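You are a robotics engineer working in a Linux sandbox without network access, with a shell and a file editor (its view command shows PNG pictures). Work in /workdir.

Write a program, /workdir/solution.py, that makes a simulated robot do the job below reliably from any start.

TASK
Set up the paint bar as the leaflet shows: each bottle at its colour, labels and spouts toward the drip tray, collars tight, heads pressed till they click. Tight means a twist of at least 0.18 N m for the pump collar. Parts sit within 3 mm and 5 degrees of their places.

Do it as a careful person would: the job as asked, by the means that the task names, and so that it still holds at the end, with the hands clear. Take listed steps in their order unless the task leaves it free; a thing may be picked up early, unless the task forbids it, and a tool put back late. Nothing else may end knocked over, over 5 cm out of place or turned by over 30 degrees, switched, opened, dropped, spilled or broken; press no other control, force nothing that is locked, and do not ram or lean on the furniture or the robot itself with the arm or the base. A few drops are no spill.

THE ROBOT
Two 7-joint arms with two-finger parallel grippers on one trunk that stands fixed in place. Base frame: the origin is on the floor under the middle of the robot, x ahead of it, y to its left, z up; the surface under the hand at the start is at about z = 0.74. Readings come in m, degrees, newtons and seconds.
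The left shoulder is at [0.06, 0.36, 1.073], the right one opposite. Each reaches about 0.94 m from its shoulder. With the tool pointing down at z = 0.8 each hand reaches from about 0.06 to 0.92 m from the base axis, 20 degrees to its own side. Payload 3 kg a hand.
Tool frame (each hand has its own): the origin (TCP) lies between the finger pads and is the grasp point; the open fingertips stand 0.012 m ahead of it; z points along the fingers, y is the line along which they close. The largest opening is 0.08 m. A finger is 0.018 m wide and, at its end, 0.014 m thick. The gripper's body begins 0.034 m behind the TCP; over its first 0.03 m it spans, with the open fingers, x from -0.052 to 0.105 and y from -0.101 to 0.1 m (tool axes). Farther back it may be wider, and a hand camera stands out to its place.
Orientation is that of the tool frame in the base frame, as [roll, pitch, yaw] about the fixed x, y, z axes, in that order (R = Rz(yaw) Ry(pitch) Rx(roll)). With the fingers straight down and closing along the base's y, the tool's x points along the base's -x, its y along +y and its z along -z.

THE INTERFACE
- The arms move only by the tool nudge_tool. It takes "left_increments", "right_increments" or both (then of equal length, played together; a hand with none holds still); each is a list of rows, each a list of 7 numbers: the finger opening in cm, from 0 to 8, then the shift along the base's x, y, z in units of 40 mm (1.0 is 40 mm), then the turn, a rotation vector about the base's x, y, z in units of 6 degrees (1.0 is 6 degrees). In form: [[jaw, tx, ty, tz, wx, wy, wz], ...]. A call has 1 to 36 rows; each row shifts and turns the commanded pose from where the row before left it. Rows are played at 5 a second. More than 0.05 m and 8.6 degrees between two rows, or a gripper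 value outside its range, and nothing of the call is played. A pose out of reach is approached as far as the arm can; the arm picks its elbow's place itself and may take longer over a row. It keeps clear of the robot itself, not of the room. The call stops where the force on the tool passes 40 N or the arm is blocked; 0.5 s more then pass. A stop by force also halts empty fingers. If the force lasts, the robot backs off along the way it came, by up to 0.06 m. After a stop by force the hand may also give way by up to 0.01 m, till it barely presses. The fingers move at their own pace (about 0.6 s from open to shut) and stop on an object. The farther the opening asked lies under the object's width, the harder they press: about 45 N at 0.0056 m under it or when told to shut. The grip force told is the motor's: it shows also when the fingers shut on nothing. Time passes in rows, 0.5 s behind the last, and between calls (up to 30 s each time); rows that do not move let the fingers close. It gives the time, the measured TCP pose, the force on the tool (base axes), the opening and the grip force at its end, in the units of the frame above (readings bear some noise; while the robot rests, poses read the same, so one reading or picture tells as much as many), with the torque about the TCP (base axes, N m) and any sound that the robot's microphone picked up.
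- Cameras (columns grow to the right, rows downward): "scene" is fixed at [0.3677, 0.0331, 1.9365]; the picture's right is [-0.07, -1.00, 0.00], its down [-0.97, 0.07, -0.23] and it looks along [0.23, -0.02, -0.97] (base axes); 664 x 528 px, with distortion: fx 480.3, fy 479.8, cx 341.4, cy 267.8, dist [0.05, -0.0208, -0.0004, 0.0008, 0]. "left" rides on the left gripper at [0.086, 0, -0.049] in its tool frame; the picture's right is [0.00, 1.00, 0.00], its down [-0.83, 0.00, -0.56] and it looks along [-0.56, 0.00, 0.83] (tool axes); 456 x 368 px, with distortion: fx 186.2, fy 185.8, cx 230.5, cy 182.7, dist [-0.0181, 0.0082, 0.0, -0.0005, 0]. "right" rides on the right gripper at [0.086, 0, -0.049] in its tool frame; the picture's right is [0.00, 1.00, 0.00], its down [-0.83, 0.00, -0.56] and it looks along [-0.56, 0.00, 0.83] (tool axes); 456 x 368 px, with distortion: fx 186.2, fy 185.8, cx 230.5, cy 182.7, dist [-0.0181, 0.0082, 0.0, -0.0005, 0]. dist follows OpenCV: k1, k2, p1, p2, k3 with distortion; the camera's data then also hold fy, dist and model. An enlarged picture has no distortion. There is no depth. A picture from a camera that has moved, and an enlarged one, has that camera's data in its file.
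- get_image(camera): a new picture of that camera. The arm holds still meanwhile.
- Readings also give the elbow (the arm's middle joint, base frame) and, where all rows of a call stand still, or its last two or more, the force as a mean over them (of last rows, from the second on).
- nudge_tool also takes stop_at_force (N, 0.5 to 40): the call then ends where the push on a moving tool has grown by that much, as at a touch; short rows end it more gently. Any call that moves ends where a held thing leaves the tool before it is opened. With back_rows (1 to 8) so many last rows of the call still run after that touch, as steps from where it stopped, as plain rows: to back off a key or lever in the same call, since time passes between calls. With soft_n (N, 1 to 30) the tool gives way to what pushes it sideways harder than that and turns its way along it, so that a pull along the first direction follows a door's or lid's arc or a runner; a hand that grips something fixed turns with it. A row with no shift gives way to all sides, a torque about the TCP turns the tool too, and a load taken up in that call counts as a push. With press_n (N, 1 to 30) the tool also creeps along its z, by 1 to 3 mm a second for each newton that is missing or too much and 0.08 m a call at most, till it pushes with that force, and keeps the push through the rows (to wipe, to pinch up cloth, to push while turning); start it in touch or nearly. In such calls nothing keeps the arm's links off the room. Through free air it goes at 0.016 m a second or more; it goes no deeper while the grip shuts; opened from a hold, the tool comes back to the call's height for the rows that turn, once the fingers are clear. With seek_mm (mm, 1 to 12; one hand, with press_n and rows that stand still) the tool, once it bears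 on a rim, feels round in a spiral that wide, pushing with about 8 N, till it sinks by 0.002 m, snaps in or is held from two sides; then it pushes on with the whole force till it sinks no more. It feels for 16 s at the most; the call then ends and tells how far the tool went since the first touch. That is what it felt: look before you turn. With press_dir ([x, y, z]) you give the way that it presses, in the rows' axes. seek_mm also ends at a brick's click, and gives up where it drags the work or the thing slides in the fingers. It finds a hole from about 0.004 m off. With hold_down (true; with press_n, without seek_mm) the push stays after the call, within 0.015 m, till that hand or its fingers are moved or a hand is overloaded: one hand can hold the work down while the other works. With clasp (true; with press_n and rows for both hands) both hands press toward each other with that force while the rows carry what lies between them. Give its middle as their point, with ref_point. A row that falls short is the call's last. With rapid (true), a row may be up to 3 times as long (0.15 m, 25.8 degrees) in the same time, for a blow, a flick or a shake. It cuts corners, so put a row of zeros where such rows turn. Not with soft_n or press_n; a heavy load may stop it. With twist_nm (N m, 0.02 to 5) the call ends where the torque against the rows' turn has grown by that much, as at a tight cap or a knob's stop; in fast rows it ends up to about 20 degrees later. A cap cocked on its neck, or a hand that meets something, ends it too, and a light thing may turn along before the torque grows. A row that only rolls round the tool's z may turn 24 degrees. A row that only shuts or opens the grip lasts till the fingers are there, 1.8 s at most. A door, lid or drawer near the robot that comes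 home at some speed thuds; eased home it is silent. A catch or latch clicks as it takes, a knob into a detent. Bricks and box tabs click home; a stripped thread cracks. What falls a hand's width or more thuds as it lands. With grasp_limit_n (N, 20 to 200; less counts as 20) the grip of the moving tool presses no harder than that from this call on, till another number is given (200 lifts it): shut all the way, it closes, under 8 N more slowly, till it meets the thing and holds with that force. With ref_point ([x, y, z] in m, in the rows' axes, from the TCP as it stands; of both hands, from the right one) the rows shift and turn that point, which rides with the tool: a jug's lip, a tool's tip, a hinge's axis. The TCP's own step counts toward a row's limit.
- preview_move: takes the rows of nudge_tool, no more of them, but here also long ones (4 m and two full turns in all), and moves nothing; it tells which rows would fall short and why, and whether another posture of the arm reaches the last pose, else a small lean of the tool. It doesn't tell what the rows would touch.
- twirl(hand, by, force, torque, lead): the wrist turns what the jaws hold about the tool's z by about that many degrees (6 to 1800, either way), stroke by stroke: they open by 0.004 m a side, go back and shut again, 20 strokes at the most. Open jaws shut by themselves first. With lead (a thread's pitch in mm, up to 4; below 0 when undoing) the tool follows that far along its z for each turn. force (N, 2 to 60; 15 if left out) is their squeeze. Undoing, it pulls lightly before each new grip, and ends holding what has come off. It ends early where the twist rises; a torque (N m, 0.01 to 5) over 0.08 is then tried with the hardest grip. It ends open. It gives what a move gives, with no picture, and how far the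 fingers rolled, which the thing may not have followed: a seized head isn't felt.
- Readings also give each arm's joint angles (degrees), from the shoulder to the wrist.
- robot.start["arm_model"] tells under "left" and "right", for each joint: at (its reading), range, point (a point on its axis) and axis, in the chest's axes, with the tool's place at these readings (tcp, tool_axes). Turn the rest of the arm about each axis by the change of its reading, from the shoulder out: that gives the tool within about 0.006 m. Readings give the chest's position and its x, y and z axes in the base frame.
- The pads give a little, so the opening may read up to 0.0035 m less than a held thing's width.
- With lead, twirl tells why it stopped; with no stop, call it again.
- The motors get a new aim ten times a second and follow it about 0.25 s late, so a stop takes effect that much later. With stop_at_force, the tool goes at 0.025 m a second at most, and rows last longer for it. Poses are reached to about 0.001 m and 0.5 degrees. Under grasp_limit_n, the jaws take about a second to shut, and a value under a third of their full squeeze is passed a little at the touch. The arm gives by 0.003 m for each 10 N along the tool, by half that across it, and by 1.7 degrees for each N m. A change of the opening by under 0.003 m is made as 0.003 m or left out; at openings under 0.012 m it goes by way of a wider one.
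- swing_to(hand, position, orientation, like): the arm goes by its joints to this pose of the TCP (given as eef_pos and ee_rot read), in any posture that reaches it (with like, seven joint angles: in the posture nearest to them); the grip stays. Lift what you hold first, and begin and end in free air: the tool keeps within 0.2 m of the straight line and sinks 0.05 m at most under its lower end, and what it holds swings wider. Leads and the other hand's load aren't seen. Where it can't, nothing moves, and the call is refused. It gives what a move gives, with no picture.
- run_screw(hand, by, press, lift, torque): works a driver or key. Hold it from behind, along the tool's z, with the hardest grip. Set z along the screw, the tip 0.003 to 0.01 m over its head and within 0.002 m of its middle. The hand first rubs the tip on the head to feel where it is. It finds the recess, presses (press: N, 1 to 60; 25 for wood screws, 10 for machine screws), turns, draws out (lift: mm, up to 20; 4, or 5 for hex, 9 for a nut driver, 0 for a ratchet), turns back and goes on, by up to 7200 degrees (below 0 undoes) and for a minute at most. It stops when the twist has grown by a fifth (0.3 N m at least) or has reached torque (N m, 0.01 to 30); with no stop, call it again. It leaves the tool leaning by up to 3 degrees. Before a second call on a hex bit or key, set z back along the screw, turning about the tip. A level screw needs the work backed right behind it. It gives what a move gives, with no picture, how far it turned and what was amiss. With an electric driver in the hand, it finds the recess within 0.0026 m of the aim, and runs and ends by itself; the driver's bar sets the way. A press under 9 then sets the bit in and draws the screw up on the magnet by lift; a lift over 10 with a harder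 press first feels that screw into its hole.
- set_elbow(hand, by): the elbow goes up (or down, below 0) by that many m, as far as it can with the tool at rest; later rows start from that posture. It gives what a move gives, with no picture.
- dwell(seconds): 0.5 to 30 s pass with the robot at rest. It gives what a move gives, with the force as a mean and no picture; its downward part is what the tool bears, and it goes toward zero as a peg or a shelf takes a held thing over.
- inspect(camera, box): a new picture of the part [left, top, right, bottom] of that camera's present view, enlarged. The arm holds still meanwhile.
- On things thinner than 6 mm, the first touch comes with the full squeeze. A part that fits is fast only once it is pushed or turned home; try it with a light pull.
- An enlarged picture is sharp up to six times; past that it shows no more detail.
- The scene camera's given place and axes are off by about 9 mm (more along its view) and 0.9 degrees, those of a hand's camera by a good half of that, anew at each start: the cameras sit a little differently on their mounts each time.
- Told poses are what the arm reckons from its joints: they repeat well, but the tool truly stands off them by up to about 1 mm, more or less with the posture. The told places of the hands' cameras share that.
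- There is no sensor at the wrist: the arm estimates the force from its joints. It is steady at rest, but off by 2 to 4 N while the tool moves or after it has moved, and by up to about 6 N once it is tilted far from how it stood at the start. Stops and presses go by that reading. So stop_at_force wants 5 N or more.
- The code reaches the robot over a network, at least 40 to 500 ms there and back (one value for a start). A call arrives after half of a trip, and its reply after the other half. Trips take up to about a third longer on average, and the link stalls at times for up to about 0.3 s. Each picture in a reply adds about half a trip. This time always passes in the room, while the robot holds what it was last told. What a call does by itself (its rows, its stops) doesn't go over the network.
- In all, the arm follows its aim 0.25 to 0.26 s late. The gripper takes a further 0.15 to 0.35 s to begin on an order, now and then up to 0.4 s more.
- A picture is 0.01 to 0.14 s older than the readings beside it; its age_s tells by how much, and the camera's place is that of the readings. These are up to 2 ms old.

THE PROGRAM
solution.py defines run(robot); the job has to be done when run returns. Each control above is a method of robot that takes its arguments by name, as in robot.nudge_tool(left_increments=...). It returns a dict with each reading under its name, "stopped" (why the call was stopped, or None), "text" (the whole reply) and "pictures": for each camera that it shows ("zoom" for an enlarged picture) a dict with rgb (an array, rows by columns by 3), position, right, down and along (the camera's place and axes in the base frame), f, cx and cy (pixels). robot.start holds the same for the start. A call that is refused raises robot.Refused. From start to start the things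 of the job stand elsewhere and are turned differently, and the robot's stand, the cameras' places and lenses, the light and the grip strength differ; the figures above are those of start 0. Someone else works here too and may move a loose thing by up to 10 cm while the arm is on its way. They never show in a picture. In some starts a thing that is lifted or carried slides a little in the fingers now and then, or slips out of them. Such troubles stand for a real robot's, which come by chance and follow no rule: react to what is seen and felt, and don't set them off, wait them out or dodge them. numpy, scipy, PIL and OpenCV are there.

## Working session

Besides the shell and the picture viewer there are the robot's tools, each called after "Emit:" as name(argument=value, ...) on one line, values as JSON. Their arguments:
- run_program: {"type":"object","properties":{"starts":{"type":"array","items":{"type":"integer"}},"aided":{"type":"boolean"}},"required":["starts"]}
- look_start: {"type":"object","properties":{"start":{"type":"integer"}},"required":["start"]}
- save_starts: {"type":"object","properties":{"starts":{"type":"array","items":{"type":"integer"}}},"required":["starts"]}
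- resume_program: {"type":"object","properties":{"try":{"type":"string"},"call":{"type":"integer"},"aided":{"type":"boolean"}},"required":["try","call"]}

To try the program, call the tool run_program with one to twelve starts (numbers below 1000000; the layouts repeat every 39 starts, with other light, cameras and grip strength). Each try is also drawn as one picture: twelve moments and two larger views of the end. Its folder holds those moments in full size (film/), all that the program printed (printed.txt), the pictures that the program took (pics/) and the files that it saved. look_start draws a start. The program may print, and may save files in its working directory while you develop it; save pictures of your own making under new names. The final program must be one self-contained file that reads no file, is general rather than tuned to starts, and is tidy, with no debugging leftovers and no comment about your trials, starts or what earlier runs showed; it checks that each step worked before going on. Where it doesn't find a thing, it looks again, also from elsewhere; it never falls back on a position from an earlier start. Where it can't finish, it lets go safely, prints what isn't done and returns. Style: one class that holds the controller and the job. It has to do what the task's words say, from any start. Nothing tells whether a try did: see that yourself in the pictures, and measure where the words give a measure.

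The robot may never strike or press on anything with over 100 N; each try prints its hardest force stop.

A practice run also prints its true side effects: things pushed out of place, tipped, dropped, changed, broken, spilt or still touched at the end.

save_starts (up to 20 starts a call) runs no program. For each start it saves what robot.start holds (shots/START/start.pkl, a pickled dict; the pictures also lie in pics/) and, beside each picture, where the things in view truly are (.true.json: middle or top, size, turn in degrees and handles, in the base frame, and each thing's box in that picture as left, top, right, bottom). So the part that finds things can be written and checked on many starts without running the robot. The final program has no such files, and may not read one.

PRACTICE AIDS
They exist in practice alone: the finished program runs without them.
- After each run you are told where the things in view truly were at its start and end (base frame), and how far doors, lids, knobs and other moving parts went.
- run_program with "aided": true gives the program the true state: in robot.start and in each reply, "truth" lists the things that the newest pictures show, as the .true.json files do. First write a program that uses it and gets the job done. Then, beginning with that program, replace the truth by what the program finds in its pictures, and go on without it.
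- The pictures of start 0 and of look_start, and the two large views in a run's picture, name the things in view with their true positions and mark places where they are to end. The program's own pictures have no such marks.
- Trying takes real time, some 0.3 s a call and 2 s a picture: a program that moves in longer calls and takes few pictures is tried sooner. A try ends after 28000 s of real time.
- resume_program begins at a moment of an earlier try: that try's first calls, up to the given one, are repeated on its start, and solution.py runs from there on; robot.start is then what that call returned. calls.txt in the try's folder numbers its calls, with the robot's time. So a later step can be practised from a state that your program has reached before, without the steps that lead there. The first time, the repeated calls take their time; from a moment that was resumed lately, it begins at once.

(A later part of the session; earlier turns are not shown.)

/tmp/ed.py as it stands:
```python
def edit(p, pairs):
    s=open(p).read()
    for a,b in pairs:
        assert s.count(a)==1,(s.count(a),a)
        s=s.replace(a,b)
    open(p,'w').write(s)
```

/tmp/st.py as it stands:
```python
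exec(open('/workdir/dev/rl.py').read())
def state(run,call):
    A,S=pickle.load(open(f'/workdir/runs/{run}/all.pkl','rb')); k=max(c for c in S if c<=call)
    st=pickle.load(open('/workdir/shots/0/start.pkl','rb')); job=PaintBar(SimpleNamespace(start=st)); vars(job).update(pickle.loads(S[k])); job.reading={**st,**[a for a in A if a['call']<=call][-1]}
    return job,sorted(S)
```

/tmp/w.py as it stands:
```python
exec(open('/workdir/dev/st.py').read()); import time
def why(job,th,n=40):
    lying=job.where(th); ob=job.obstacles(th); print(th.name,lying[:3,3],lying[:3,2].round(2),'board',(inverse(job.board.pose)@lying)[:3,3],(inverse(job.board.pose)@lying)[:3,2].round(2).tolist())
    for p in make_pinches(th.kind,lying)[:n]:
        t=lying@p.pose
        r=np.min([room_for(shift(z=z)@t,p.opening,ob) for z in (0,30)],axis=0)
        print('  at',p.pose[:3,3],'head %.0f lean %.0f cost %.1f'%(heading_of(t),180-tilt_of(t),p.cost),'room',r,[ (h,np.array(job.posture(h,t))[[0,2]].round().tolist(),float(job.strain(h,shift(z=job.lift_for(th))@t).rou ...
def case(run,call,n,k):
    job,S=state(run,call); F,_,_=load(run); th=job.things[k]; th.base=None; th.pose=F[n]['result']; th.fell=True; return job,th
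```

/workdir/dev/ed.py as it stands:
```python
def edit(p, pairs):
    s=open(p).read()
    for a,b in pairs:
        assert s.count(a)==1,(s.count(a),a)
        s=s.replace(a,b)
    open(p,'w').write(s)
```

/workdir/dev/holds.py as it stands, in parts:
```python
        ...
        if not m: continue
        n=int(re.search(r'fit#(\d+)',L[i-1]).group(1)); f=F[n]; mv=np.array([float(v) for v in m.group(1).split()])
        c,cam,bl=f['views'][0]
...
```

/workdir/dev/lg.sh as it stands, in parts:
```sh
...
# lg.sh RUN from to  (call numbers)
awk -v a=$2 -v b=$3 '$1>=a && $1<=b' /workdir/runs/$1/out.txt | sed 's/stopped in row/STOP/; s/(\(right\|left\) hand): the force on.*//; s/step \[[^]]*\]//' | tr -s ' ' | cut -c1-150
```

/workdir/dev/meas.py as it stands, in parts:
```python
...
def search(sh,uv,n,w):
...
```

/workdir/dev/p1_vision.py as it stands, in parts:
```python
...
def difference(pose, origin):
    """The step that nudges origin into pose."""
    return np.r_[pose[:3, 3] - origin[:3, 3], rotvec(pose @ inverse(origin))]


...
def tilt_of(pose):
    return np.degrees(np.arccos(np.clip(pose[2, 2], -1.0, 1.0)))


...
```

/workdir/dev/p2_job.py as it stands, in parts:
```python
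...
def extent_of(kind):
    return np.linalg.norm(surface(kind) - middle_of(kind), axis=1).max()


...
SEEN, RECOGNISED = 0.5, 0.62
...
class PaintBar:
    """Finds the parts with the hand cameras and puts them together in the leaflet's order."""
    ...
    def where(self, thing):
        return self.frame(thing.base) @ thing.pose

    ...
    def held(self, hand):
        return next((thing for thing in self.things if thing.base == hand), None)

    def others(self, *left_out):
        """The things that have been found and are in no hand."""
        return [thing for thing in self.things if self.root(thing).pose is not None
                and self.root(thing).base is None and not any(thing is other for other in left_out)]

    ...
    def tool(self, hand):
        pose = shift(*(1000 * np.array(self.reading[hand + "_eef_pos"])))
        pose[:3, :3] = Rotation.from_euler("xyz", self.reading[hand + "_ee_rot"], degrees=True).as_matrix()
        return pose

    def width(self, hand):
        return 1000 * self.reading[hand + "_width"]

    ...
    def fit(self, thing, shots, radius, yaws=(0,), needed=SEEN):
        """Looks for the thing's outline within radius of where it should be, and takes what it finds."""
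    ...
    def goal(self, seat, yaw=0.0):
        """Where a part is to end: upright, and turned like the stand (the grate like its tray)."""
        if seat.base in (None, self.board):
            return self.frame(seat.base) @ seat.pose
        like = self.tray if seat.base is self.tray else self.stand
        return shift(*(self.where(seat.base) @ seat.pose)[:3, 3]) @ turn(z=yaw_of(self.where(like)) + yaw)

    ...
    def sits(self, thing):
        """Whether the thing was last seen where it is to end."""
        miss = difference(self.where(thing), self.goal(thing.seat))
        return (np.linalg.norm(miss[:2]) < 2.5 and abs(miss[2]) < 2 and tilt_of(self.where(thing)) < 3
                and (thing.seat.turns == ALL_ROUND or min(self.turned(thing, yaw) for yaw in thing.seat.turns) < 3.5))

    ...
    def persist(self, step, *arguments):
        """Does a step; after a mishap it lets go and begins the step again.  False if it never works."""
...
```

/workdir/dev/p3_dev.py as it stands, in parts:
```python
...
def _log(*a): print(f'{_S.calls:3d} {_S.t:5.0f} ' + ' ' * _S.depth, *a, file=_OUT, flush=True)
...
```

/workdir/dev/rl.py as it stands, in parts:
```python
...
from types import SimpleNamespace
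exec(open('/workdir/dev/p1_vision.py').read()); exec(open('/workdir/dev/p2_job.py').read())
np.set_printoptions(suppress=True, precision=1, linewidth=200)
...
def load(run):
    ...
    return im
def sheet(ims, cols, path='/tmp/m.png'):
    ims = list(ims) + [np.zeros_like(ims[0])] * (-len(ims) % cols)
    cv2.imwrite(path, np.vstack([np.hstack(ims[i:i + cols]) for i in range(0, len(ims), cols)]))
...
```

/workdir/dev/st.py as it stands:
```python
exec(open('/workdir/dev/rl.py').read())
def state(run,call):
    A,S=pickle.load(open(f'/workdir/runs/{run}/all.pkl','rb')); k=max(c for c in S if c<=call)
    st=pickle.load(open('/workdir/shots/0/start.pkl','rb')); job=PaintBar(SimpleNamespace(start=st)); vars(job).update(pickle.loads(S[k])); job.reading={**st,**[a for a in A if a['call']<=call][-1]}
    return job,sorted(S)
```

```bash
cd /workdir && python3 - <<'E'
exec(open('/workdir/dev/st.py').read())
A,S=pickle.load(open('runs/028_start56/all.pkl','rb'))
for a in A:
    if a['truth'] and a['call'] in (851,856,860,864,880,900,915,920,921,922,923):
        print(a['call'],[(t['name'][-6:],(np.array(t['centre'])*1000).round(1).tolist(),t['yaw'],t['tilt']) for t in a['truth'] if abs(t['centre'][0]-.487)<.012 and abs(t['centre'][1]-.129)<.03 or 'stand' in t['name'] or 'head' in t['name'] and t['centre'][2]>.88])
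job,ks=state('028_start56',860)
h=job.heads[1]; print(job.where(job.stand)[:3,3],job.where(job.bottles[1])[:3,3],job.where(job.barrels[1])[:3,3],job.where(job.collars[1])[:3,3],job.where(h)[:3,3],job.goal(job.bottles[1].seat)[:3,3])
E
```

```text
851 [(' stand', [520.0, 121.0, 761.0], 77.0, 0), ('bottle', [488.0, 128.0, 808.0], 78.0, 0), ('barrel', [488.0, 129.0, 841.0], -41.0, 0), ('p head', [496.0, 50.0, 905.0], 77.0, 0), ('collar', [488.0, 128.0, 860.0], 128.0, 0), ('p head', [512.0, 124.0, 905.0], 78.0, 1)]
856 [(' stand', [520.0, 121.0, 761.0], 77.0, 0), ('bottle', [488.0, 128.0, 808.0], 78.0, 0), ('barrel', [488.0, 129.0, 841.0], -41.0, 0), ('p head', [496.0, 50.0, 905.0], 77.0, 0), ('collar', [488.0, 128.0, 860.0], 128.0, 0), ('p head', [512.0, 124.0, 905.0], 78.0, 1)]
860 [(' stand', [520.0, 121.0, 761.0], 77.0, 0), ('bottle', [488.0, 128.0, 808.0], 78.0, 0), ('barrel', [488.0, 129.0, 841.0], -41.0, 0), ('p head', [496.0, 50.0, 905.0], 77.0, 0), ('collar', [488.0, 128.0, 860.0], 128.0, 0), ('p head', [512.0, 124.0, 905.0], 78.0, 1)]
864 [(' stand', [520.0, 121.0, 761.0], 77.0, 0), ('bottle', [488.0, 128.0, 808.0], 78.0, 0), ('barrel', [488.0, 129.0, 841.0], -41.0, 0), ('p head', [496.0, 50.0, 905.0], 77.0, 0), ('collar', [488.0, 128.0, 860.0], 128.0, 0), ('p head', [512.0, 124.0, 905.0], 78.0, 1)]
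880 [(' stand', [520.0, 121.0, 761.0], 77.0, 0), ('bottle', [488.0, 128.0, 808.0], 78.0, 0), ('barrel', [488.0, 129.0, 841.0], -41.0, 0), ('p head', [496.0, 50.0, 905.0], 77.0, 0), ('collar', [488.0, 128.0, 860.0], 128.0, 0), ('p head', [512.0, 124.0, 905.0], 78.0, 1)]
900 [(' stand', [520.0, 121.0, 761.0], 77.0, 0), ('bottle', [488.0, 128.0, 808.0], 78.0, 0), ('barrel', [488.0, 129.0, 841.0], -41.0, 0), ('p head', [496.0, 50.0, 905.0], 77.0, 0), ('collar', [488.0, 128.0, 860.0], 128.0, 0), ('p head', [512.0, 124.0, 905.0], 78.0, 0), ('p head', [527.0, 195.0, 910.0], 77.0, 0)]
915 [(' stand', [520.0, 121.0, 761.0], 77.0, 0), ('bottle', [488.0, 128.0, 808.0], 78.0, 0), ('barrel', [488.0, 129.0, 841.0], -41.0, 0), ('p head', [496.0, 50.0, 905.0], 77.0, 0), ('collar', [488.0, 128.0, 860.0], 128.0, 0), ('p head', [512.0, 124.0, 905.0], 78.0, 0), ('p head', [527.0, 195.0, 906.0], 77.0, 1)]
920 [(' stand', [520.0, 121.0, 761.0], 77.0, 0), ('bottle', [488.0, 128.0, 808.0], 78.0, 0), ('barrel', [488.0, 129.0, 841.0], -41.0, 0), ('p head', [496.0, 50.0, 905.0], 77.0, 0), ('collar', [488.0, 128.0, 860.0], 128.0, 0), ('p head', [512.0, 124.0, 905.0], 78.0, 0), ('p head', [527.0, 195.0, 906.0], 77.0, 1)]
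921 [(' stand', [520.0, 121.0, 761.0], 77.0, 0), ('bottle', [488.0, 128.0, 808.0], 78.0, 0), ('barrel', [488.0, 129.0, 841.0], -41.0, 0), ('p head', [496.0, 50.0, 905.0], 77.0, 0), ('collar', [488.0, 128.0, 860.0], 128.0, 0), ('p head', [512.0, 124.0, 905.0], 78.0, 0), ('p head', [527.0, 195.0, 906.0], 77.0, 1)]
922 [(' stand', [520.0, 121.0, 761.0], 77.0, 0), ('bottle', [488.0, 128.0, 808.0], 78.0, 0), ('barrel', [488.0, 129.0, 841.0], -41.0, 0), ('p head', [496.0, 50.0, 905.0], 77.0, 0), ('collar', [488.0, 128.0, 860.0], 128.0, 0), ('p head', [512.0, 124.0, 905.0], 78.0, 0), ('p head', [527.0, 195.0, 906.0], 77.0, 1)]
923 [(' stand', [520.0, 121.0, 761.0], 77.0, 0), ('bottle', [488.0, 128.0, 808.0], 78.0, 0), ('barrel', [488.0, 129.0, 841.0], -41.0, 0), ('p head', [496.0, 50.0, 905.0], 77.0, 0), ('collar', [488.0, 128.0, 860.0], 128.0, 0), ('p head', [512.0, 124.0, 905.0], 78.0, 0), ('p head', [527.0, 195.0, 906.0], 77.0, 1)]
[520.5 120.6 740.2] [485.8 127.5 751.3] [485.6 127.9 863.9] [486.1 127.8 852.1] [ 716.9 -212.6  759.9] [487.2 128.1 752.2]
```

```bash
cd /workdir && cat > /tmp/a.py <<'E'
exec(open('/tmp/w.py').read())
job,S=state('028_start1',246); F,shot,_=load('028_start1'); th=job.things[6]; th.base=None; th.fell=True; th.lost=False
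th.pose=F[117]['result']
V=F[117]['V']()
t=time.time()
sh=[v[0] for v in V]
for s in sh: s.loads=[]; s.grippers=[]
print(job.fit(th,sh,18+extent_of('bottle')/8,needed=RECOGNISED), time.time()-t)
why(job,th,30)
for o in job.others(): print(o.name, job.where(o)[:3,3])
E
python3 /tmp/a.py
```

```text
True 2.9760613441467285
blue bottle [694.8 218.6 770.1] [-0.3  0.9  0. ] board [-481.7   93.4   30.2] [-0.99, 0.1, 0.04]
  at [-0.  0. 44.] head -70 lean 1 cost 0.1 room [ 0. 11.] [('left', [552.0, -16.0], 0.0), ('right', [798.0, -160.0], inf)]
  at [-0.  0. 44.] head 110 lean 1 cost 0.1 room [ 0. 11.] [('left', [552.0, 164.0], inf), ('right', [798.0, 20.0], inf)]
  at [ 2.5  2.5 44.1] head -70 lean 1 cost 1.6 room [ 0. 11.] [('left', [551.0, -16.0], 0.0), ('right', [798.0, -160.0], inf)]
  at [ 2.5  2.5 44.1] head 110 lean 1 cost 1.6 room [ 0. 11.] [('left', [551.0, 164.0], inf), ('right', [798.0, 20.0], inf)]
  at [ 2.5  2.5 44.1] head -70 lean 12 cost 2.3 room [ 0. 11.] [('left', [573.0, -16.0], 0.0), ('right', [782.0, -160.0], inf)]
  at [ 2.5  2.5 44.1] head 110 lean 12 cost 2.3 room [ 0. 11.] [('left', [573.0, 164.0], inf), ('right', [782.0, 20.0], inf)]
  at [ 4.9  4.9 44.3] head -70 lean 1 cost 3.0 room [ 0.  11.2] [('left', [551.0, -16.0], 0.0), ('right', [797.0, -160.0], inf)]
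  at [ 4.9  4.9 44.3] head 110 lean 1 cost 3.0 room [ 0.  11.2] [('left', [551.0, 164.0], inf), ('right', [797.0, 20.0], inf)]
  at [ 4.9  4.9 44.3] head -70 lean 12 cost 3.7 room [ 0.  11.2] [('left', [533.0, -16.0], 0.0), ('right', [816.0, -160.0], inf)]
  at [ 4.9  4.9 44.3] head -70 lean 12 cost 3.7 room [ 0.  11.2] [('left', [572.0, -16.0], 0.0), ('right', [781.0, -160.0], inf)]
  at [ 4.9  4.9 44.3] head 110 lean 12 cost 3.7 room [ 0.  11.2] [('left', [572.0, 164.0], inf), ('right', [781.0, 20.0], inf)]
  at [ 4.9  4.9 44.3] head 110 lean 12 cost 3.7 room [ 0.  11.2] [('left', [533.0, 164.0], inf), ('right', [816.0, 20.0], inf)]
stand [518.2  -0.  740.3]
board [ 820.  -255.8  739.9]
leaflet [954. 284. 740.]
tray [499.5  30.6 750.3]
grate [499.5  30.1 753.6]
yellow bottle [599.4  10.7 751.6]
blue bottle [694.8 218.6 770.1]
green bottle [579.6 237.2 740.1]
collar [ 560. -176.  740.]
collar [ 532. -268.  740.]
collar [ 636. -476.  740.]
barrel [ 872.9 -152.5  835.9]
barrel [ 903.3 -215.6  835.9]
barrel [ 933.7 -278.6  835.9]
head [ 800.8 -187.3  759.9]
head [ 831.2 -250.3  759.9]
head [ 861.6 -313.4  759.9]
```

```bash
cd /workdir && cat > dev/e5.py <<'E'


# experiment: parts are dropped once, at a natural moment of their first carry
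_drive = PaintBar.drive; _left = {}; _take5 = PaintBar.take
def _take6(self, thing, plan):
    _take5(self, thing, plan)
    if thing.number in _S.victims:
        _S.victims.remove(thing.number)
        _left[thing.number] = int(_S.rng.integers(*((14, 42) if thing.kind == 'barrel' else (7, 26))))
PaintBar.take = _take6
def _drive2(self, hand, poses, opening=None, rest=1, **guard):
    load = self.held(hand)
    if load is None or load.number not in _left or guard or opening is not None: return _drive(self, hand, poses, opening, rest, **guard)
    n = _left[load.number]
    if n >= len(poses) and len(poses) > 20 or n >= len(poses) and len(poses) in range(10, 17): n = len(poses) - 4
    if n >= len(poses): _left[load.number] = n - len(poses); return _drive(self, hand, poses, opening, rest, **guard)
    del _left[load.number]
    poses = (poses + [poses[-1]] * 4)[:n + 4]; poses = poses[-34:] if False else poses
    steps = [difference(p, b) for b, p in zip([self.tool(hand)] + poses, poses)]
    wide = min(8, self.width(hand) / 10 + 1.4)
    rows = [[0 if i < n - 1 else wide] + (s / (40, 40, 40, 6, 6, 6)).tolist() for i, s in enumerate(steps)] + [[wide] + [0] * 6] * 3
    _log('DROP', load.name, 'row', n)
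    for first in range(0, len(rows), 36): self.reading = self.robot.nudge_tool(**{hand + '_increments': rows[first:first + 36]})
    return _drive(self, hand, [], 0, 5)
PaintBar.drive = _drive2
def _main(job):
    rng = _S.rng = np.random.default_rng(int(1e4 * abs(job.reading['left_eef_pos'][0])) + SEED)
    pick = lambda ts, k: [ts[i].number for i in rng.permutation(len(ts))[:k]]
    _S.victims = pick(job.bottles, 1) + pick(job.barrels, 2) + pick(job.collars, 1) + pick(job.heads, 2) + pick([job.tray, job.grate], int(rng.random() < .5))
    if job.persist(job.look_round):
        for parts in job.steps:
            for thing in parts * 2:
                base = thing.seat.base
                ready = (base is job.stand or base.done) and (thing.kind != 'head' or job.collars[job.heads.index(thing)].done)
                if ready and not thing.done:
                    thing.done = job.persist(job.install, thing)
    job.persist(job.withdraw)
    _log('!! undone', [t.name + str(t.number) for t in job.parts if not t.done])
SEED = 1
E
python3 - <<'E'
exec(open('/workdir/dev/ed.py').read())
edit('/workdir/dev/p2_job.py',[("""        return (np.linalg.norm(miss[:2]) < 2.5 and abs(miss[2]) < 2 and tilt_of(self.where(thing)) < 3
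""","""        play = 3.5 if thing.fast else 2.5
        return (np.linalg.norm(miss[:2]) < play and abs(miss[2]) < 2 and tilt_of(self.where(thing)) < 3
""")])
edit('/workdir/dev/e5.py',[("job.collars[job.heads.index(thing)].done","job.collars[thing.number - job.heads[0].number].done")])
E
cat dev/p1_vision.py dev/p2_job.py dev/p3_dev.py dev/e5.py > solution.py; python3 -m py_compile solution.py
```

```text
(no output)
```

Emit:
run_program(starts=[2,4,6,8,11,13,15,17,44,1], aided=true)

```text
start 2: the program ran to its end; ended at 3622 s after 1749 calls; force stops 1, the hardest at 46 N; side effects: none; picture: runs/029_start2/film.png
truly, at the start (base frame, m): paint bar stand middle [0.696, 0.085, 0.761], turned 100.0 degrees; square yellow paint bottle middle [0.597, 0.335, 0.796], turned 11.0 degrees; pump barrel middle [0.853, -0.114, 0.813], turned -65.0 degrees; square blue paint bottle middle [0.553, 0.432, 0.796], turned -168.0 degrees; pump barrel middle [0.883, -0.177, 0.813], turned -65.0 degrees; square green paint bottle middle [0.468, 0.329, 0.796], turned 4.0 degrees; pump barrel middle [0.913, -0.24, 0.813], turned -65.0 degrees; drip tray middle [0.792, 0.422, 0.748], turned -92.0 degrees; steel grate middle [0.695, 0.424, 0.752], turned -79.0 degrees; pump collar middle [0.504, 0.081, 0.748], turned -31.0 degrees; pump head middle [0.758, -0.159, 0.774], turned -65.0 degrees; pump collar middle [0.585, -0.147, 0.748], turned -76.0 degrees; pump head middle [0.788, -0.222, 0.774], turned -65.0 degrees; pump collar middle [0.718, -0.355, 0.752], turned -32.0 degrees; pump head middle [0.818, -0.285, 0.774], turned -65.0 degrees; drying board middle [0.799, -0.217, 0.788], turned -65.0 degrees
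truly, at the end (base frame, m): paint bar stand middle [0.66, 0.059, 0.761], turned 100.0 degrees; square yellow paint bottle middle [0.64, -0.019, 0.808], turned 100.0 degrees; pump barrel middle [0.64, -0.019, 0.841], turned 98.0 degrees; square blue paint bottle middle [0.627, 0.054, 0.808], turned 100.0 degrees; pump barrel middle [0.627, 0.054, 0.841], turned -80.0 degrees; square green paint bottle middle [0.615, 0.126, 0.808], turned 100.0 degrees; pump barrel middle [0.616, 0.126, 0.841], turned -78.0 degrees; drip tray middle [0.696, 0.065, 0.758], turned -80.0 degrees; steel grate middle [0.696, 0.065, 0.766], turned -80.0 degrees; pump collar middle [0.627, 0.054, 0.86], turned 168.0 degrees; pump head middle [0.665, -0.015, 0.905], turned 100.0 degrees; pump collar middle [0.64, -0.019, 0.86], turned 105.0 degrees; pump head middle [0.64, 0.131, 0.905], turned 100.0 degrees; pump collar middle [0.615, 0.126, 0.86], turned -167.0 degrees; pump head middle [0.836, -0.205, 0.755], turned 114.0 degrees
the tray has moved
the yellow bottle has slipped out of the fingers
the barrel has slipped out of the fingers
the barrel has slipped out of the fingers
the collar has moved
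the collar has slipped out of the fingers
the hand was stopped above its goal
the collar must first be laid down where there is more room
the head has slipped out of the fingers
there is no way to take the head
there is no way to take the head
there is no way to take the head
there is no way to take the head
there is no way to take the head
there is no way to take the head
the head isn't where it was
the head has slipped out of the fingers
there is no way to take the head
there is no way to take the head
there is no way to take the head
there is no way to take the head
there is no way to take the head
there is no way to take the head
there is no way to take the head

start 4: the program ran to its end; ended at 6217 s after 2430 calls; force stops 0; side effects: none; picture: runs/029_start4/film.png
truly, at the start (base frame, m): paint bar stand middle [0.743, 0.047, 0.761], turned -85.0 degrees; square yellow paint bottle middle [0.63, 0.319, 0.796], turned -5.0 degrees; pump barrel middle [0.812, -0.206, 0.813], turned -97.0 degrees; square blue paint bottle middle [0.515, 0.387, 0.796], turned 37.0 degrees; pump barrel middle [0.803, -0.275, 0.813], turned -97.0 degrees; square green paint bottle middle [0.61, 0.236, 0.796], turned 12.0 degrees; pump barrel middle [0.795, -0.345, 0.813], turned -97.0 degrees; drip tray middle [0.762, 0.332, 0.748], turned -90.0 degrees; steel grate middle [0.568, 0.075, 0.752], turned 125.0 degrees; pump collar middle [0.587, -0.072, 0.748], turned 58.0 degrees; pump head middle [0.707, -0.193, 0.774], turned -97.0 degrees; pump collar middle [0.414, -0.166, 0.748], turned -154.0 degrees; pump head middle [0.699, -0.262, 0.774], turned -97.0 degrees; pump collar middle [0.599, -0.371, 0.753], turned 106.0 degrees; pump head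 middle [0.69, -0.332, 0.774], turned -97.0 degrees; drying board middle [0.711, -0.264, 0.788], turned -97.0 degrees
truly, at the end (base frame, m): paint bar stand middle [0.441, 0.041, 0.761], turned -56.0 degrees; square yellow paint bottle middle [0.428, 0.121, 0.808], turned -56.0 degrees; pump barrel middle [0.429, 0.121, 0.841], turned 137.0 degrees; square blue paint bottle middle [0.469, 0.06, 0.808], turned -56.0 degrees; square green paint bottle middle [0.51, -0.001, 0.808], turned -56.0 degrees; pump barrel middle [0.51, -0.001, 0.841], turned -55.0 degrees; drip tray middle [0.411, 0.02, 0.758], turned -56.0 degrees; steel grate middle [0.411, 0.02, 0.766], turned 124.0 degrees; pump collar middle [0.428, 0.121, 0.86], turned -118.0 degrees; pump head middle [0.408, 0.107, 0.905], turned -55.0 degrees; pump collar middle [0.469, 0.06, 0.86], turned 91.0 degrees; pump head middle [0.449, 0.046, 0.905], turned -56.0 degrees; pump collar middle [0.51, -0.001, 0.86], turned -54.0 degrees; pump head middle [0.686, -0.334, 0.769], turned -91.0 degrees
the grate has slipped out of the fingers
the yellow bottle has slipped out of the fingers
the barrel has slipped out of the fingers
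the barrel has slipped out of the fingers
the collar has slipped out of the fingers
the head has slipped out of the fingers
the head has slipped out of the fingers
the head can't be found
the head can't be found
the head can't be found
the head can't be found
the head can't be found
the head can't be found
the head can't be found
the head can't be found
the head can't be found
the head can't be found
the head can't be found
the head can't be found
the head can't be found

start 6: the program ran to its end; ended at 4308 s after 1642 calls; force stops 0; side effects: none; picture: runs/029_start6/film.png
truly, at the start (base frame, m): paint bar stand middle [0.753, 0.008, 0.761], turned -180.0 degrees; square yellow paint bottle middle [0.614, 0.184, 0.796], turned 58.0 degrees; pump barrel middle [0.806, -0.13, 0.813], turned -83.0 degrees; square blue paint bottle middle [0.61, 0.371, 0.796], turned -116.0 degrees; pump barrel middle [0.815, -0.199, 0.813], turned -83.0 degrees; square green paint bottle middle [0.766, 0.198, 0.796], turned -146.0 degrees; pump barrel middle [0.824, -0.269, 0.813], turned -83.0 degrees; drip tray middle [0.766, 0.42, 0.748], turned -89.0 degrees; steel grate middle [0.478, 0.519, 0.752], turned 20.0 degrees; pump collar middle [0.617, -0.135, 0.754], turned 19.0 degrees; pump head middle [0.702, -0.143, 0.774], turned -83.0 degrees; pump collar middle [0.543, -0.249, 0.748], turned -167.0 degrees; pump head middle [0.711, -0.212, 0.774], turned -83.0 degrees; pump collar middle [0.646, -0.406, 0.748], turned 32.0 degrees; pump head middle [0.719, -0.282, 0.774], turned -83.0 degrees; drying board middle [0.723, -0.211, 0.788], turned -83.0 degrees
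truly, at the end (base frame, m): paint bar stand middle [0.5, -0.001, 0.761], turned -150.0 degrees; square yellow paint bottle middle [0.581, 0.007, 0.808], turned -149.0 degrees; pump barrel middle [0.623, -0.08, 0.75], turned -29.0 degrees; square blue paint bottle middle [0.518, -0.03, 0.808], turned -149.0 degrees; pump barrel middle [0.518, -0.03, 0.841], turned -72.0 degrees; square green paint bottle middle [0.454, -0.067, 0.808], turned -150.0 degrees; pump barrel middle [0.454, -0.067, 0.841], turned -61.0 degrees; drip tray middle [0.482, 0.03, 0.758], turned -149.0 degrees; steel grate middle [0.482, 0.03, 0.766], turned 30.0 degrees; pump collar middle [0.454, -0.067, 0.86], turned -157.0 degrees; pump head middle [0.702, -0.143, 0.774], turned -83.0 degrees; pump collar middle [0.543, -0.249, 0.748], turned -167.0 degrees; pump head middle [0.707, -0.212, 0.769], turned -85.0 degrees; pump collar middle [0.518, -0.03, 0.86], turned -119.0 degrees; pump head middle [0.441, -0.045, 0.905], turned -150.0 degrees
the tray has slipped out of the fingers
the green bottle has slipped out of the fingers
the barrel has slipped out of the fingers
there is no way to take the barrel
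there is no way to take the barrel
there is no way to take the barrel
there is no way to take the barrel
there is no way to take the barrel
there is no way to take the barrel
the barrel has slipped out of the fingers
there is no way to take the barrel
there is no way to take the barrel
there is no way to take the barrel
there is no way to take the barrel
there is no way to take the barrel
there is no way to take the barrel
there is no way to take the barrel
the head has slipped out of the fingers
the head can't be found
the head can't be found
the head can't be found
the head can't be found
the head can't be found
there is no way to take the head
the head isn't where it was
there is no way to take the head
the head isn't where it was
there is no way to take the head
there is no way to take the head
there is no way to take the head
there is no way to take the head

start 8: the simulator could not run this start; take another

start 11: the simulator could not run this start; take another

start 13: the program ran to its end; ended at 5162 s after 2295 calls; force stops 0; side effects: none; picture: runs/029_start13/film.png
truly, at the start (base frame, m): paint bar stand middle [0.729, 0.068, 0.761], turned -55.0 degrees; square yellow paint bottle middle [0.468, 0.361, 0.796], turned 107.0 degrees; pump barrel middle [0.809, -0.217, 0.813], turned -97.0 degrees; square blue paint bottle middle [0.575, 0.467, 0.796], turned 151.0 degrees; pump barrel middle [0.8, -0.286, 0.813], turned -97.0 degrees; square green paint bottle middle [0.562, 0.267, 0.796], turned -30.0 degrees; pump barrel middle [0.791, -0.355, 0.813], turned -97.0 degrees; drip tray middle [0.774, 0.346, 0.748], turned -101.0 degrees; steel grate middle [0.669, 0.357, 0.752], turned 77.0 degrees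; pump collar middle [0.554, -0.027, 0.748], turned 35.0 degrees; pump head middle [0.705, -0.203, 0.774], turned -97.0 degrees; pump collar middle [0.463, -0.153, 0.748], turned -39.0 degrees; pump head middle [0.696, -0.273, 0.774], turned -97.0 degrees; pump collar middle [0.617, -0.287, 0.754], turned 164.0 degrees; pump head middle [0.687, -0.342, 0.774], turned -97.0 degrees; drying board middle [0.709, -0.274, 0.788], turned -97.0 degrees
truly, at the end (base frame, m): paint bar stand middle [0.639, 0.06, 0.761], turned -56.0 degrees; square yellow paint bottle middle [0.626, 0.142, 0.808], turned -56.0 degrees; pump barrel middle [0.626, 0.142, 0.841], turned -57.0 degrees; square blue paint bottle middle [0.668, 0.08, 0.808], turned -56.0 degrees; pump barrel middle [0.668, 0.08, 0.841], turned 1.0 degrees; square green paint bottle middle [0.71, 0.019, 0.808], turned -55.0 degrees; pump barrel middle [0.791, -0.355, 0.813], turned -96.0 degrees; drip tray middle [0.61, 0.039, 0.758], turned -56.0 degrees; steel grate middle [0.61, 0.04, 0.766], turned 124.0 degrees; pump collar middle [0.626, 0.142, 0.86], turned -143.0 degrees; pump head middle [0.605, 0.127, 0.905], turned -56.0 degrees; pump collar middle [0.668, 0.08, 0.86], turned 131.0 degrees; pump head middle [0.647, 0.066, 0.906], turned -55.0 degrees; pump collar middle [0.617, -0.287, 0.754], turned 164.0 degrees; pump head middle [0.687, -0.342, 0.774], turned -97.0 degrees
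the grate has slipped out of the fingers
the blue bottle has slipped out of the fingers
the green bottle has slipped out of the fingers
the barrel has slipped out of the fingers
the barrel has slipped out of the fingers
the barrel can't be found
the barrel can't be found
the barrel can't be found
the barrel can't be found
the barrel can't be found
the barrel can't be found
the barrel can't be found
the barrel can't be found
the barrel can't be found
the barrel can't be found
the barrel can't be found
the barrel can't be found
the barrel can't be found
the collar has slipped out of the fingers
the head has slipped out of the fingers
the head must first be laid down where there is more room
the head has slipped out of the fingers
the head has slipped out of the fingers

start 15: the simulator could not run this start; take another

start 17: the program ran to its end; ended at 2890 s after 1234 calls; force stops 0; side effects: none; picture: runs/029_start17/film.png
truly, at the start (base frame, m): paint bar stand middle [0.641, 0.106, 0.761], turned 62.0 degrees; square yellow paint bottle middle [0.466, 0.346, 0.796], turned 10.0 degrees; pump barrel middle [0.792, -0.137, 0.813], turned -86.0 degrees; square blue paint bottle middle [0.611, 0.455, 0.796], turned -3.0 degrees; pump barrel middle [0.797, -0.207, 0.813], turned -86.0 degrees; square green paint bottle middle [0.712, 0.292, 0.796], turned 6.0 degrees; pump barrel middle [0.803, -0.276, 0.813], turned -86.0 degrees; drip tray middle [0.804, 0.383, 0.748], turned -84.0 degrees; steel grate middle [0.696, 0.473, 0.752], turned -80.0 degrees; pump collar middle [0.511, -0.079, 0.748], turned 90.0 degrees; pump head middle [0.687, -0.145, 0.774], turned -86.0 degrees; pump collar middle [0.615, -0.221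, 0.754], turned -86.0 degrees; pump head middle [0.692, -0.215, 0.774], turned -86.0 degrees; pump collar middle [0.498, -0.226, 0.748], turned -54.0 degrees; pump head middle [0.698, -0.285, 0.774], turned -86.0 degrees; drying board middle [0.705, -0.214, 0.788], turned -86.0 degrees
truly, at the end (base frame, m): paint bar stand middle [0.561, 0.122, 0.761], turned 77.0 degrees; square yellow paint bottle middle [0.512, 0.058, 0.808], turned 77.0 degrees; pump barrel middle [0.513, 0.058, 0.841], turned -73.0 degrees; square blue paint bottle middle [0.529, 0.13, 0.808], turned 77.0 degrees; pump barrel middle [0.529, 0.131, 0.841], turned -41.0 degrees; square green paint bottle middle [0.544, 0.2, 0.808], turned 77.0 degrees; pump barrel middle [0.742, -0.083, 0.752], turned 31.0 degrees; drip tray middle [0.597, 0.113, 0.758], turned -103.0 degrees; steel grate middle [0.597, 0.114, 0.766], turned -103.0 degrees; pump collar middle [0.529, 0.13, 0.86], turned -69.0 degrees; pump head middle [0.537, 0.053, 0.905], turned 78.0 degrees; pump collar middle [0.612, -0.212, 0.754], turned -85.0 degrees; pump head middle [0.553, 0.125, 0.905], turned 77.0 degrees; pump collar middle [0.512, 0.058, 0.86], turned 121.0 degrees; pump head middle [0.697, -0.285, 0.774], turned -86.0 degrees
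the tray has slipped out of the fingers
the blue bottle has slipped out of the fingers
the barrel has slipped out of the fingers
the barrel has slipped out of the fingers
there is no way to take the barrel
there is no way to take the barrel
there is no way to take the barrel
there is no way to take the barrel
there is no way to take the barrel
there is no way to take the barrel
there is no way to take the barrel
there is no way to take the barrel
there is no way to take the barrel
there is no way to take the barrel
there is no way to take the barrel
there is no way to take the barrel
there is no way to take the barrel
the collar has slipped out of the fingers
the head has slipped out of the fingers

start 44: the program ran to its end; ended at 4434 s after 2021 calls; force stops 0; side effects: none; picture: runs/029_start44/film.png
truly, at the start (base frame, m): paint bar stand middle [0.731, 0.0, 0.761], turned -16.0 degrees; square yellow paint bottle middle [0.599, 0.349, 0.796], turned -115.0 degrees; pump barrel middle [0.833, -0.192, 0.813], turned -82.0 degrees; square blue paint bottle middle [0.458, 0.396, 0.796], turned -7.0 degrees; pump barrel middle [0.843, -0.261, 0.813], turned -82.0 degrees; square green paint bottle middle [0.59, 0.196, 0.796], turned 85.0 degrees; pump barrel middle [0.853, -0.33, 0.813], turned -82.0 degrees; drip tray middle [0.799, 0.299, 0.748], turned -99.0 degrees; steel grate middle [0.693, 0.347, 0.752], turned 103.0 degrees; pump collar middle [0.512, -0.031, 0.748], turned 15.0 degrees; pump head middle [0.729, -0.207, 0.774], turned -82.0 degrees; pump collar middle [0.427, -0.14, 0.748], turned -49.0 degrees; pump head middle [0.739, -0.276, 0.774], turned -82.0 degrees; pump collar middle [0.504, -0.319, 0.748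], turned 91.0 degrees; pump head middle [0.749, -0.345, 0.774], turned -82.0 degrees; drying board middle [0.752, -0.274, 0.788], turned -82.0 degrees
truly, at the end (base frame, m): paint bar stand middle [0.621, 0.0, 0.761], turned -62.0 degrees; square yellow paint bottle middle [0.616, 0.081, 0.808], turned -62.0 degrees; pump barrel middle [0.617, 0.082, 0.841], turned -62.0 degrees; square blue paint bottle middle [0.652, 0.016, 0.808], turned -62.0 degrees; pump barrel middle [0.653, 0.016, 0.841], turned -93.0 degrees; square green paint bottle middle [0.687, -0.049, 0.808], turned -62.0 degrees; pump barrel middle [0.688, -0.049, 0.841], turned -32.0 degrees; drip tray middle [0.589, -0.017, 0.758], turned -61.0 degrees; steel grate middle [0.589, -0.018, 0.766], turned 119.0 degrees; pump collar middle [0.652, 0.016, 0.86], turned -151.0 degrees; pump head middle [0.508, -0.019, 0.749], turned 159.0 degrees; pump collar middle [0.687, -0.049, 0.86], turned 123.0 degrees; pump head middle [0.631, 0.004, 0.904], turned -61.0 degrees; pump collar middle [0.616, 0.081, 0.86], turned -56.0 degrees; pump head middle [0.666, -0.061, 0.905], turned -62.0 degrees
the tray has slipped out of the fingers
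the yellow bottle has slipped out of the fingers
there is no way to take the yellow bottle
there is no way to take the yellow bottle
there is no way to take the yellow bottle
there is no way to take the yellow bottle
there is no way to take the yellow bottle
there is no way to take the yellow bottle
the barrel has slipped out of the fingers
the barrel has slipped out of the fingers
the collar has slipped out of the fingers
the head has slipped out of the fingers
there is no way to take the head
there is no way to take the head
there is no way to take the head
there is no way to take the head
there is no way to take the head
there is no way to take the head
the head has slipped out of the fingers
the fingers met something on their way to the head
the fingers met something on their way to the head
the fingers met something on their way to the head
the arm falls short of its goal
the fingers met something on their way to the head
the fingers met something on their way to the head
there is no way to take the head
there is no way to take the head
there is no way to take the head
there is no way to take the head
there is no way to take the head
there is no way to take the head
there is no way to take the head

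start 1: the simulator could not run this start; take another
```

```bash
cd /workdir; for s in 8 11 15 1; do echo == $s; ls runs/029_start$s 2>/dev/null | grep -v "^fit[0-9]" | tr '\n' ' '; tail -3 runs/029_start$s/out.txt 2>/dev/null | cut -c1-200; done; for s in 2 4 6 13 17 44; do tail -2 runs/029_start$s/out.txt | cut -c1-150; done; free -g
```

```text
== 8
out.txt pics printed.txt solution.py 1067  2142      . SHORT right hand out of reach, approached as far as the arm can: row 1 (row 1: joint 5, 6 at its end (1 is at the shoulder); short by 0.026 m and 3.0 degrees)
1079  2162      . SHORT right hand out of reach, approached as far as the arm can: row 1 (row 1: joint 5, 6 at its end (1 is at the shoulder); short by 0.035 m and 5.0 degrees)
1081  2164      . SHORT right hand out of reach, approached as far as the arm can: row 1 (row 1: joint 5, 6 at its end (1 is at the shoulder); short by 0.031 m and 5.0 degrees)
== 11
out.txt pics printed.txt solution.py 998  2137  install collar10
998  2137   hunt collar10
998  2137    survey
== 15
out.txt pics printed.txt solution.py 1039  2144       fit#498 bottle n8 q 0.37/0.37 at [497.4 313.8 742.8] 33.7 step [ 5.4  3.   2.8  4.2 -5.1  2.1] err [22.5 17.5 34.4] dyaw -5.3 tilt 6.6/90
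1039  2144       fit#499 bottle n8 q 0.87/0.81 at [514.  326.5 764.7] -51.3 step [-0.4  2.  -5.7 32.3 24.   1.8] err [ 0.4 -0.6 -0.4] dyaw -0.3 tilt 91.1/90
1039  2144       fit#500 bottle n8 q 0.87/0.81 at [513.4 327.2 763.8] -50.6 step [-1.   1.2 -0.2 -0.2 -0.7  2. ] err [ 0.1 -0.3 -0.7] dyaw 0.4 tilt 90.4/90
== 1
out.txt pics printed.txt solution.py 730  1843      fit#449 bottle n3 q 0.36/0.32 at [590.7  34.1 739.4] 117.0 step [ 1.   0.9 -0.6  0.7 -1.  -0.6] err [ 10.7 -17.6  -8.7] dyaw -3.0 tilt 1.3/70
730  1843      fit#450 bottle n3 q 0.33/0.31 at [646.6  61.8 812.8] -71.5 step [ 0.1  0.1  0.4  1.  -0.4 -0.1] err [14.7 -7.7  8.1] dyaw -11.5 tilt 90.7/70
730  1843      fit#451 bottle n3 q 0.48/0.31 at [629.   42.9 768.1] -58.7 step [ 0.4 -2.3  4.1 -0.  -1.4 -1.6] err [  2.1 -37.2 -37.1] dyaw 1.3 tilt 91.2/70
1749  3622  !! undone ['head15']
1749  3622  end; real 3606 cpu 376
2430  6216  !! undone ['head16']
2430  6216  end; real 5874 cpu 1264
1642  4308  !! undone ['barrel11', 'collar8', 'head14', 'head15']
1642  4308  end; real 4351 cpu 1034
2295  5162  !! undone ['barrel13', 'collar10', 'head16']
2295  5162  end; real 4704 cpu 728
1234  2890  !! undone ['barrel13', 'collar10', 'head16']
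1234  2890  end; real 2823 cpu 249
2021  4434  !! undone ['head14']
2021  4434  end; real 4523 cpu 567
               total        used        free      shared  buff/cache   available
Mem:               3           0           2           0           0           3
Swap:              0           0           0
```

```bash
cd /workdir && cat > dev/drops.py <<'E'
import sys,re,glob,itertools
for d in sorted(glob.glob(f'/workdir/runs/{sys.argv[1]}_start*'), key=lambda d:int(d.split('start')[1])):
    L=open(d+'/out.txt').read().split('\n'); print('==',d.split('/')[-1]); cur=''; ev=[]
    for l in L:
        if re.search(r'install ',l): cur=' '.join(l.split()[3:5])
        if '!!' in l and 'slipped' not in l: ev.append((l.split()[0],cur,re.sub(r'the (\w+ )?(bottle|barrel|head|collar|tray|grate)','',l.split('!!')[1]).strip()))
        elif 'slipped' in l: ev.append((l.split()[0],cur,'SLIP'))
    out=[]
    for k,g in itertools.groupby(ev,key=lambda e:e[1:]):
        g=list(g); out.append(f'{g[0][0]}:{k[0]} {k[1]}'+(f' x{len(g)}' if len(g)>1 else ''))
    print('  '+' | '.join(out))
E
python3 dev/drops.py 029
```

```text
== 029_start1
  161:grate4 SLIP | 255:yellow bottle5 SLIP | 334:yellow bottle5 can't be made out in the other hand | 398:yellow bottle5 doesn't sit right | 410:yellow bottle5 isn't where it was | 476:yellow bottle5 can't be found x3
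== 029_start2
  119:tray3 has moved | 256:yellow bottle5 SLIP | 457:barrel11 SLIP | 590:barrel12 SLIP | 940:collar10 has moved | 997:collar10 SLIP | 1044:collar10 the hand was stopped above its goal | 1095:collar10 must first be laid down where there is more room | 1338:head15 SLIP | 1384:head15 there is no way to take x6 | 1467:head16 isn't where it was | 1532:head16 SLIP | 1665:head15 there is no way to take x7 | 1749:head15 undone ['head15']
== 029_start4
  169:grate4 SLIP | 287:yellow bottle5 SLIP | 466:barrel11 SLIP | 597:barrel12 SLIP | 733:collar8 SLIP | 1201:head14 SLIP | 1393:head16 SLIP | 1474:head16 can't be found x13 | 2430:head16 undone ['head16']
== 029_start6
  132:tray3 SLIP | 338:green bottle7 SLIP | 438:barrel11 SLIP | 492:barrel11 there is no way to take x6 | 563:barrel12 SLIP | 641:barrel11 there is no way to take x7 | 961:head15 SLIP | 1042:head15 can't be found x5 | 1399:head15 there is no way to take | 1455:head15 isn't where it was | 1501:head15 there is no way to take | 1531:head15 isn't where it was | 1589:head15 there is no way to take x4 | 1642:head15 undone ['barrel11', 'collar8', 'head14', 'head15']
== 029_start8
  200:yellow bottle5 SLIP | 249:yellow bottle5 the fingers met something on their way to | 453:barrel11 SLIP | 592:barrel12 SLIP | 706:barrel12 doesn't go into its place x2 | 947:barrel13 doesn't go into its place x2
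== 029_start11
  127:tray3 SLIP | 254:yellow bottle5 SLIP | 468:barrel11 SLIP | 519:barrel11 there is no way to take x6 | 604:barrel12 SLIP | 652:barrel12 isn't where it was | 720:barrel12 there is no way to take x5 | 812:barrel11 there is no way to take x7 | 911:barrel12 there is no way to take x7 | 996:collar10 SLIP
== 029_start13
  160:grate4 SLIP | 289:blue bottle6 SLIP | 418:green bottle7 SLIP | 553:barrel12 SLIP | 681:barrel13 SLIP | 751:barrel13 can't be found x13 | 1609:collar8 SLIP | 1899:head14 SLIP | 1949:head14 must first be laid down where there is more room | 2034:head14 SLIP | 2171:head15 SLIP | 2295:head15 undone ['barrel13', 'collar10', 'head16']
== 029_start15
  165:grate4 SLIP | 287:blue bottle6 SLIP | 334:blue bottle6 there is no way to take x13 | 655:barrel13 SLIP | 700:barrel13 there is no way to take x13 | 842:collar8 SLIP | 1015:head14 SLIP
== 029_start17
  128:tray3 SLIP | 291:blue bottle6 SLIP | 434:barrel11 SLIP | 562:barrel13 SLIP | 611:barrel13 there is no way to take x13 | 871:collar9 SLIP | 1066:head14 SLIP | 1234:head15 undone ['barrel13', 'collar10', 'head16']
== 029_start44
  131:tray3 SLIP | 261:yellow bottle5 SLIP | 304:yellow bottle5 there is no way to take x6 | 560:barrel11 SLIP | 624:barrel12 SLIP | 867:collar9 SLIP | 1289:head14 SLIP | 1342:head14 there is no way to take x6 | 1422:head15 SLIP | 1480:head15 the fingers met something on their way to x3 | 1645:head15 the arm falls short of its goal | 1707:head15 the fingers met something on their way to x2 | 1830:head14 there is no way to take x7 | 2021:head15 undone ['head14']
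```

```bash
cd /workdir && cat > dev/at.py <<'E'
# at.py run:call ... -> montage of the last fit picture before that call
import sys,re,cv2,numpy as np
ims=[]
for a in sys.argv[1:]:
    run,call=a.split(':'); L=[l for l in open(f'/workdir/runs/{run}/out.txt') if 'fit#' in l and int(l.split()[0])<=int(call)]
    c=L[-1].split()[0]; L=[l for l in L if l.split()[0]==c]; l=max(L,key=lambda l:float(re.search(r'q ([\d.]+)',l).group(1)))
    n=int(re.search(r'fit#(\d+)',l).group(1)); print(a,re.sub(r'step \[[^]]*\]','',' '.join(l.split())))
    im=cv2.imread(f'/workdir/runs/{run}/fit{n:03d}.jpg'); im=cv2.resize(np.hstack([im]*3)[:,:912],None,fx=.7,fy=.7,interpolation=cv2.INTER_AREA)
    cv2.putText(im,a,(4,16),0,.5,(0,0,0),2); ims.append(im)
ims+=[ims[0]*0]*(len(ims)%2)
cv2.imwrite('/tmp/m.png',np.vstack([np.hstack(ims[i:i+2]) for i in range(0,len(ims),2)]))
E
python3 dev/at.py 029_start6:492 029_start11:519 029_start11:720 029_start15:700 029_start17:611 029_start15:334 029_start2:1384 029_start44:1342 029_start44:1480 029_start6:1399
```

```text
029_start6:492 492 978 fit#264 barrel n3 q 0.87/0.84 at [ 612.1 -100. 751.6] -28.8  err [-0.2 -0.5 -1.1] tilt 83.2/83
029_start11:519 519 1049 fit#281 barrel n3 q 0.75/0.60 at [549.5 178.2 752.7] -109.1  err [-0.3 -0.2 0.3] tilt 83.9/83
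029_start11:720 720 1497 fit#381 barrel n3 q 0.83/0.80 at [572.4 10.1 775.7] -107.9  err [-0.3 -0.7 0.6] tilt 84.6/85
029_start15:700 700 1438 fit#341 barrel n3 q 0.94/0.88 at [ 707.8 -145. 758.3] -114.6  err [ 0.2 -0.3 -0.2] tilt 83.5/83
029_start17:611 611 1404 fit#329 barrel n3 q 0.94/0.83 at [732.3 -61.6 751.8] -154.2  err [ 0.1 1.2 -1.4] tilt 87.1/87
029_start15:334 326 638 fit#183 bottle n3 q 0.68/0.56 at [514.7 325.7 763.2] -51.8  err [ 0.7 -0.9 -0.7] dyaw -0.8 tilt 89.9/90
029_start2:1384 1384 2674 fit#599 head n3 q 0.83/0.76 at [ 841.3 -233.1 760.4] 108.6  err [ 0.5 -0.2 0.8] dyaw -5.4 tilt 93.3/92
029_start44:1342 1342 2559 fit#517 head n3 q 0.91/0.84 at [493.2 -43. 745.5] 159.9  err [ 0.4 0.1 -0.8] dyaw 0.9 tilt 67.0/68
029_start44:1480 1477 2972 fit#614 head n1 q 0.97/0.81 at [ 745.1 -229.4 774.6] 108.5  err [ 1.4 -0.4 -0.7] dyaw 0.5 tilt 172.0/173
029_start6:1399 1399 3402 fit#748 head n3 q 0.76/0.46 at [387. -11.6 753.9] 134.5  err [-290.9 116.8 -25.2] dyaw -142.5 tilt 92.8/1
```

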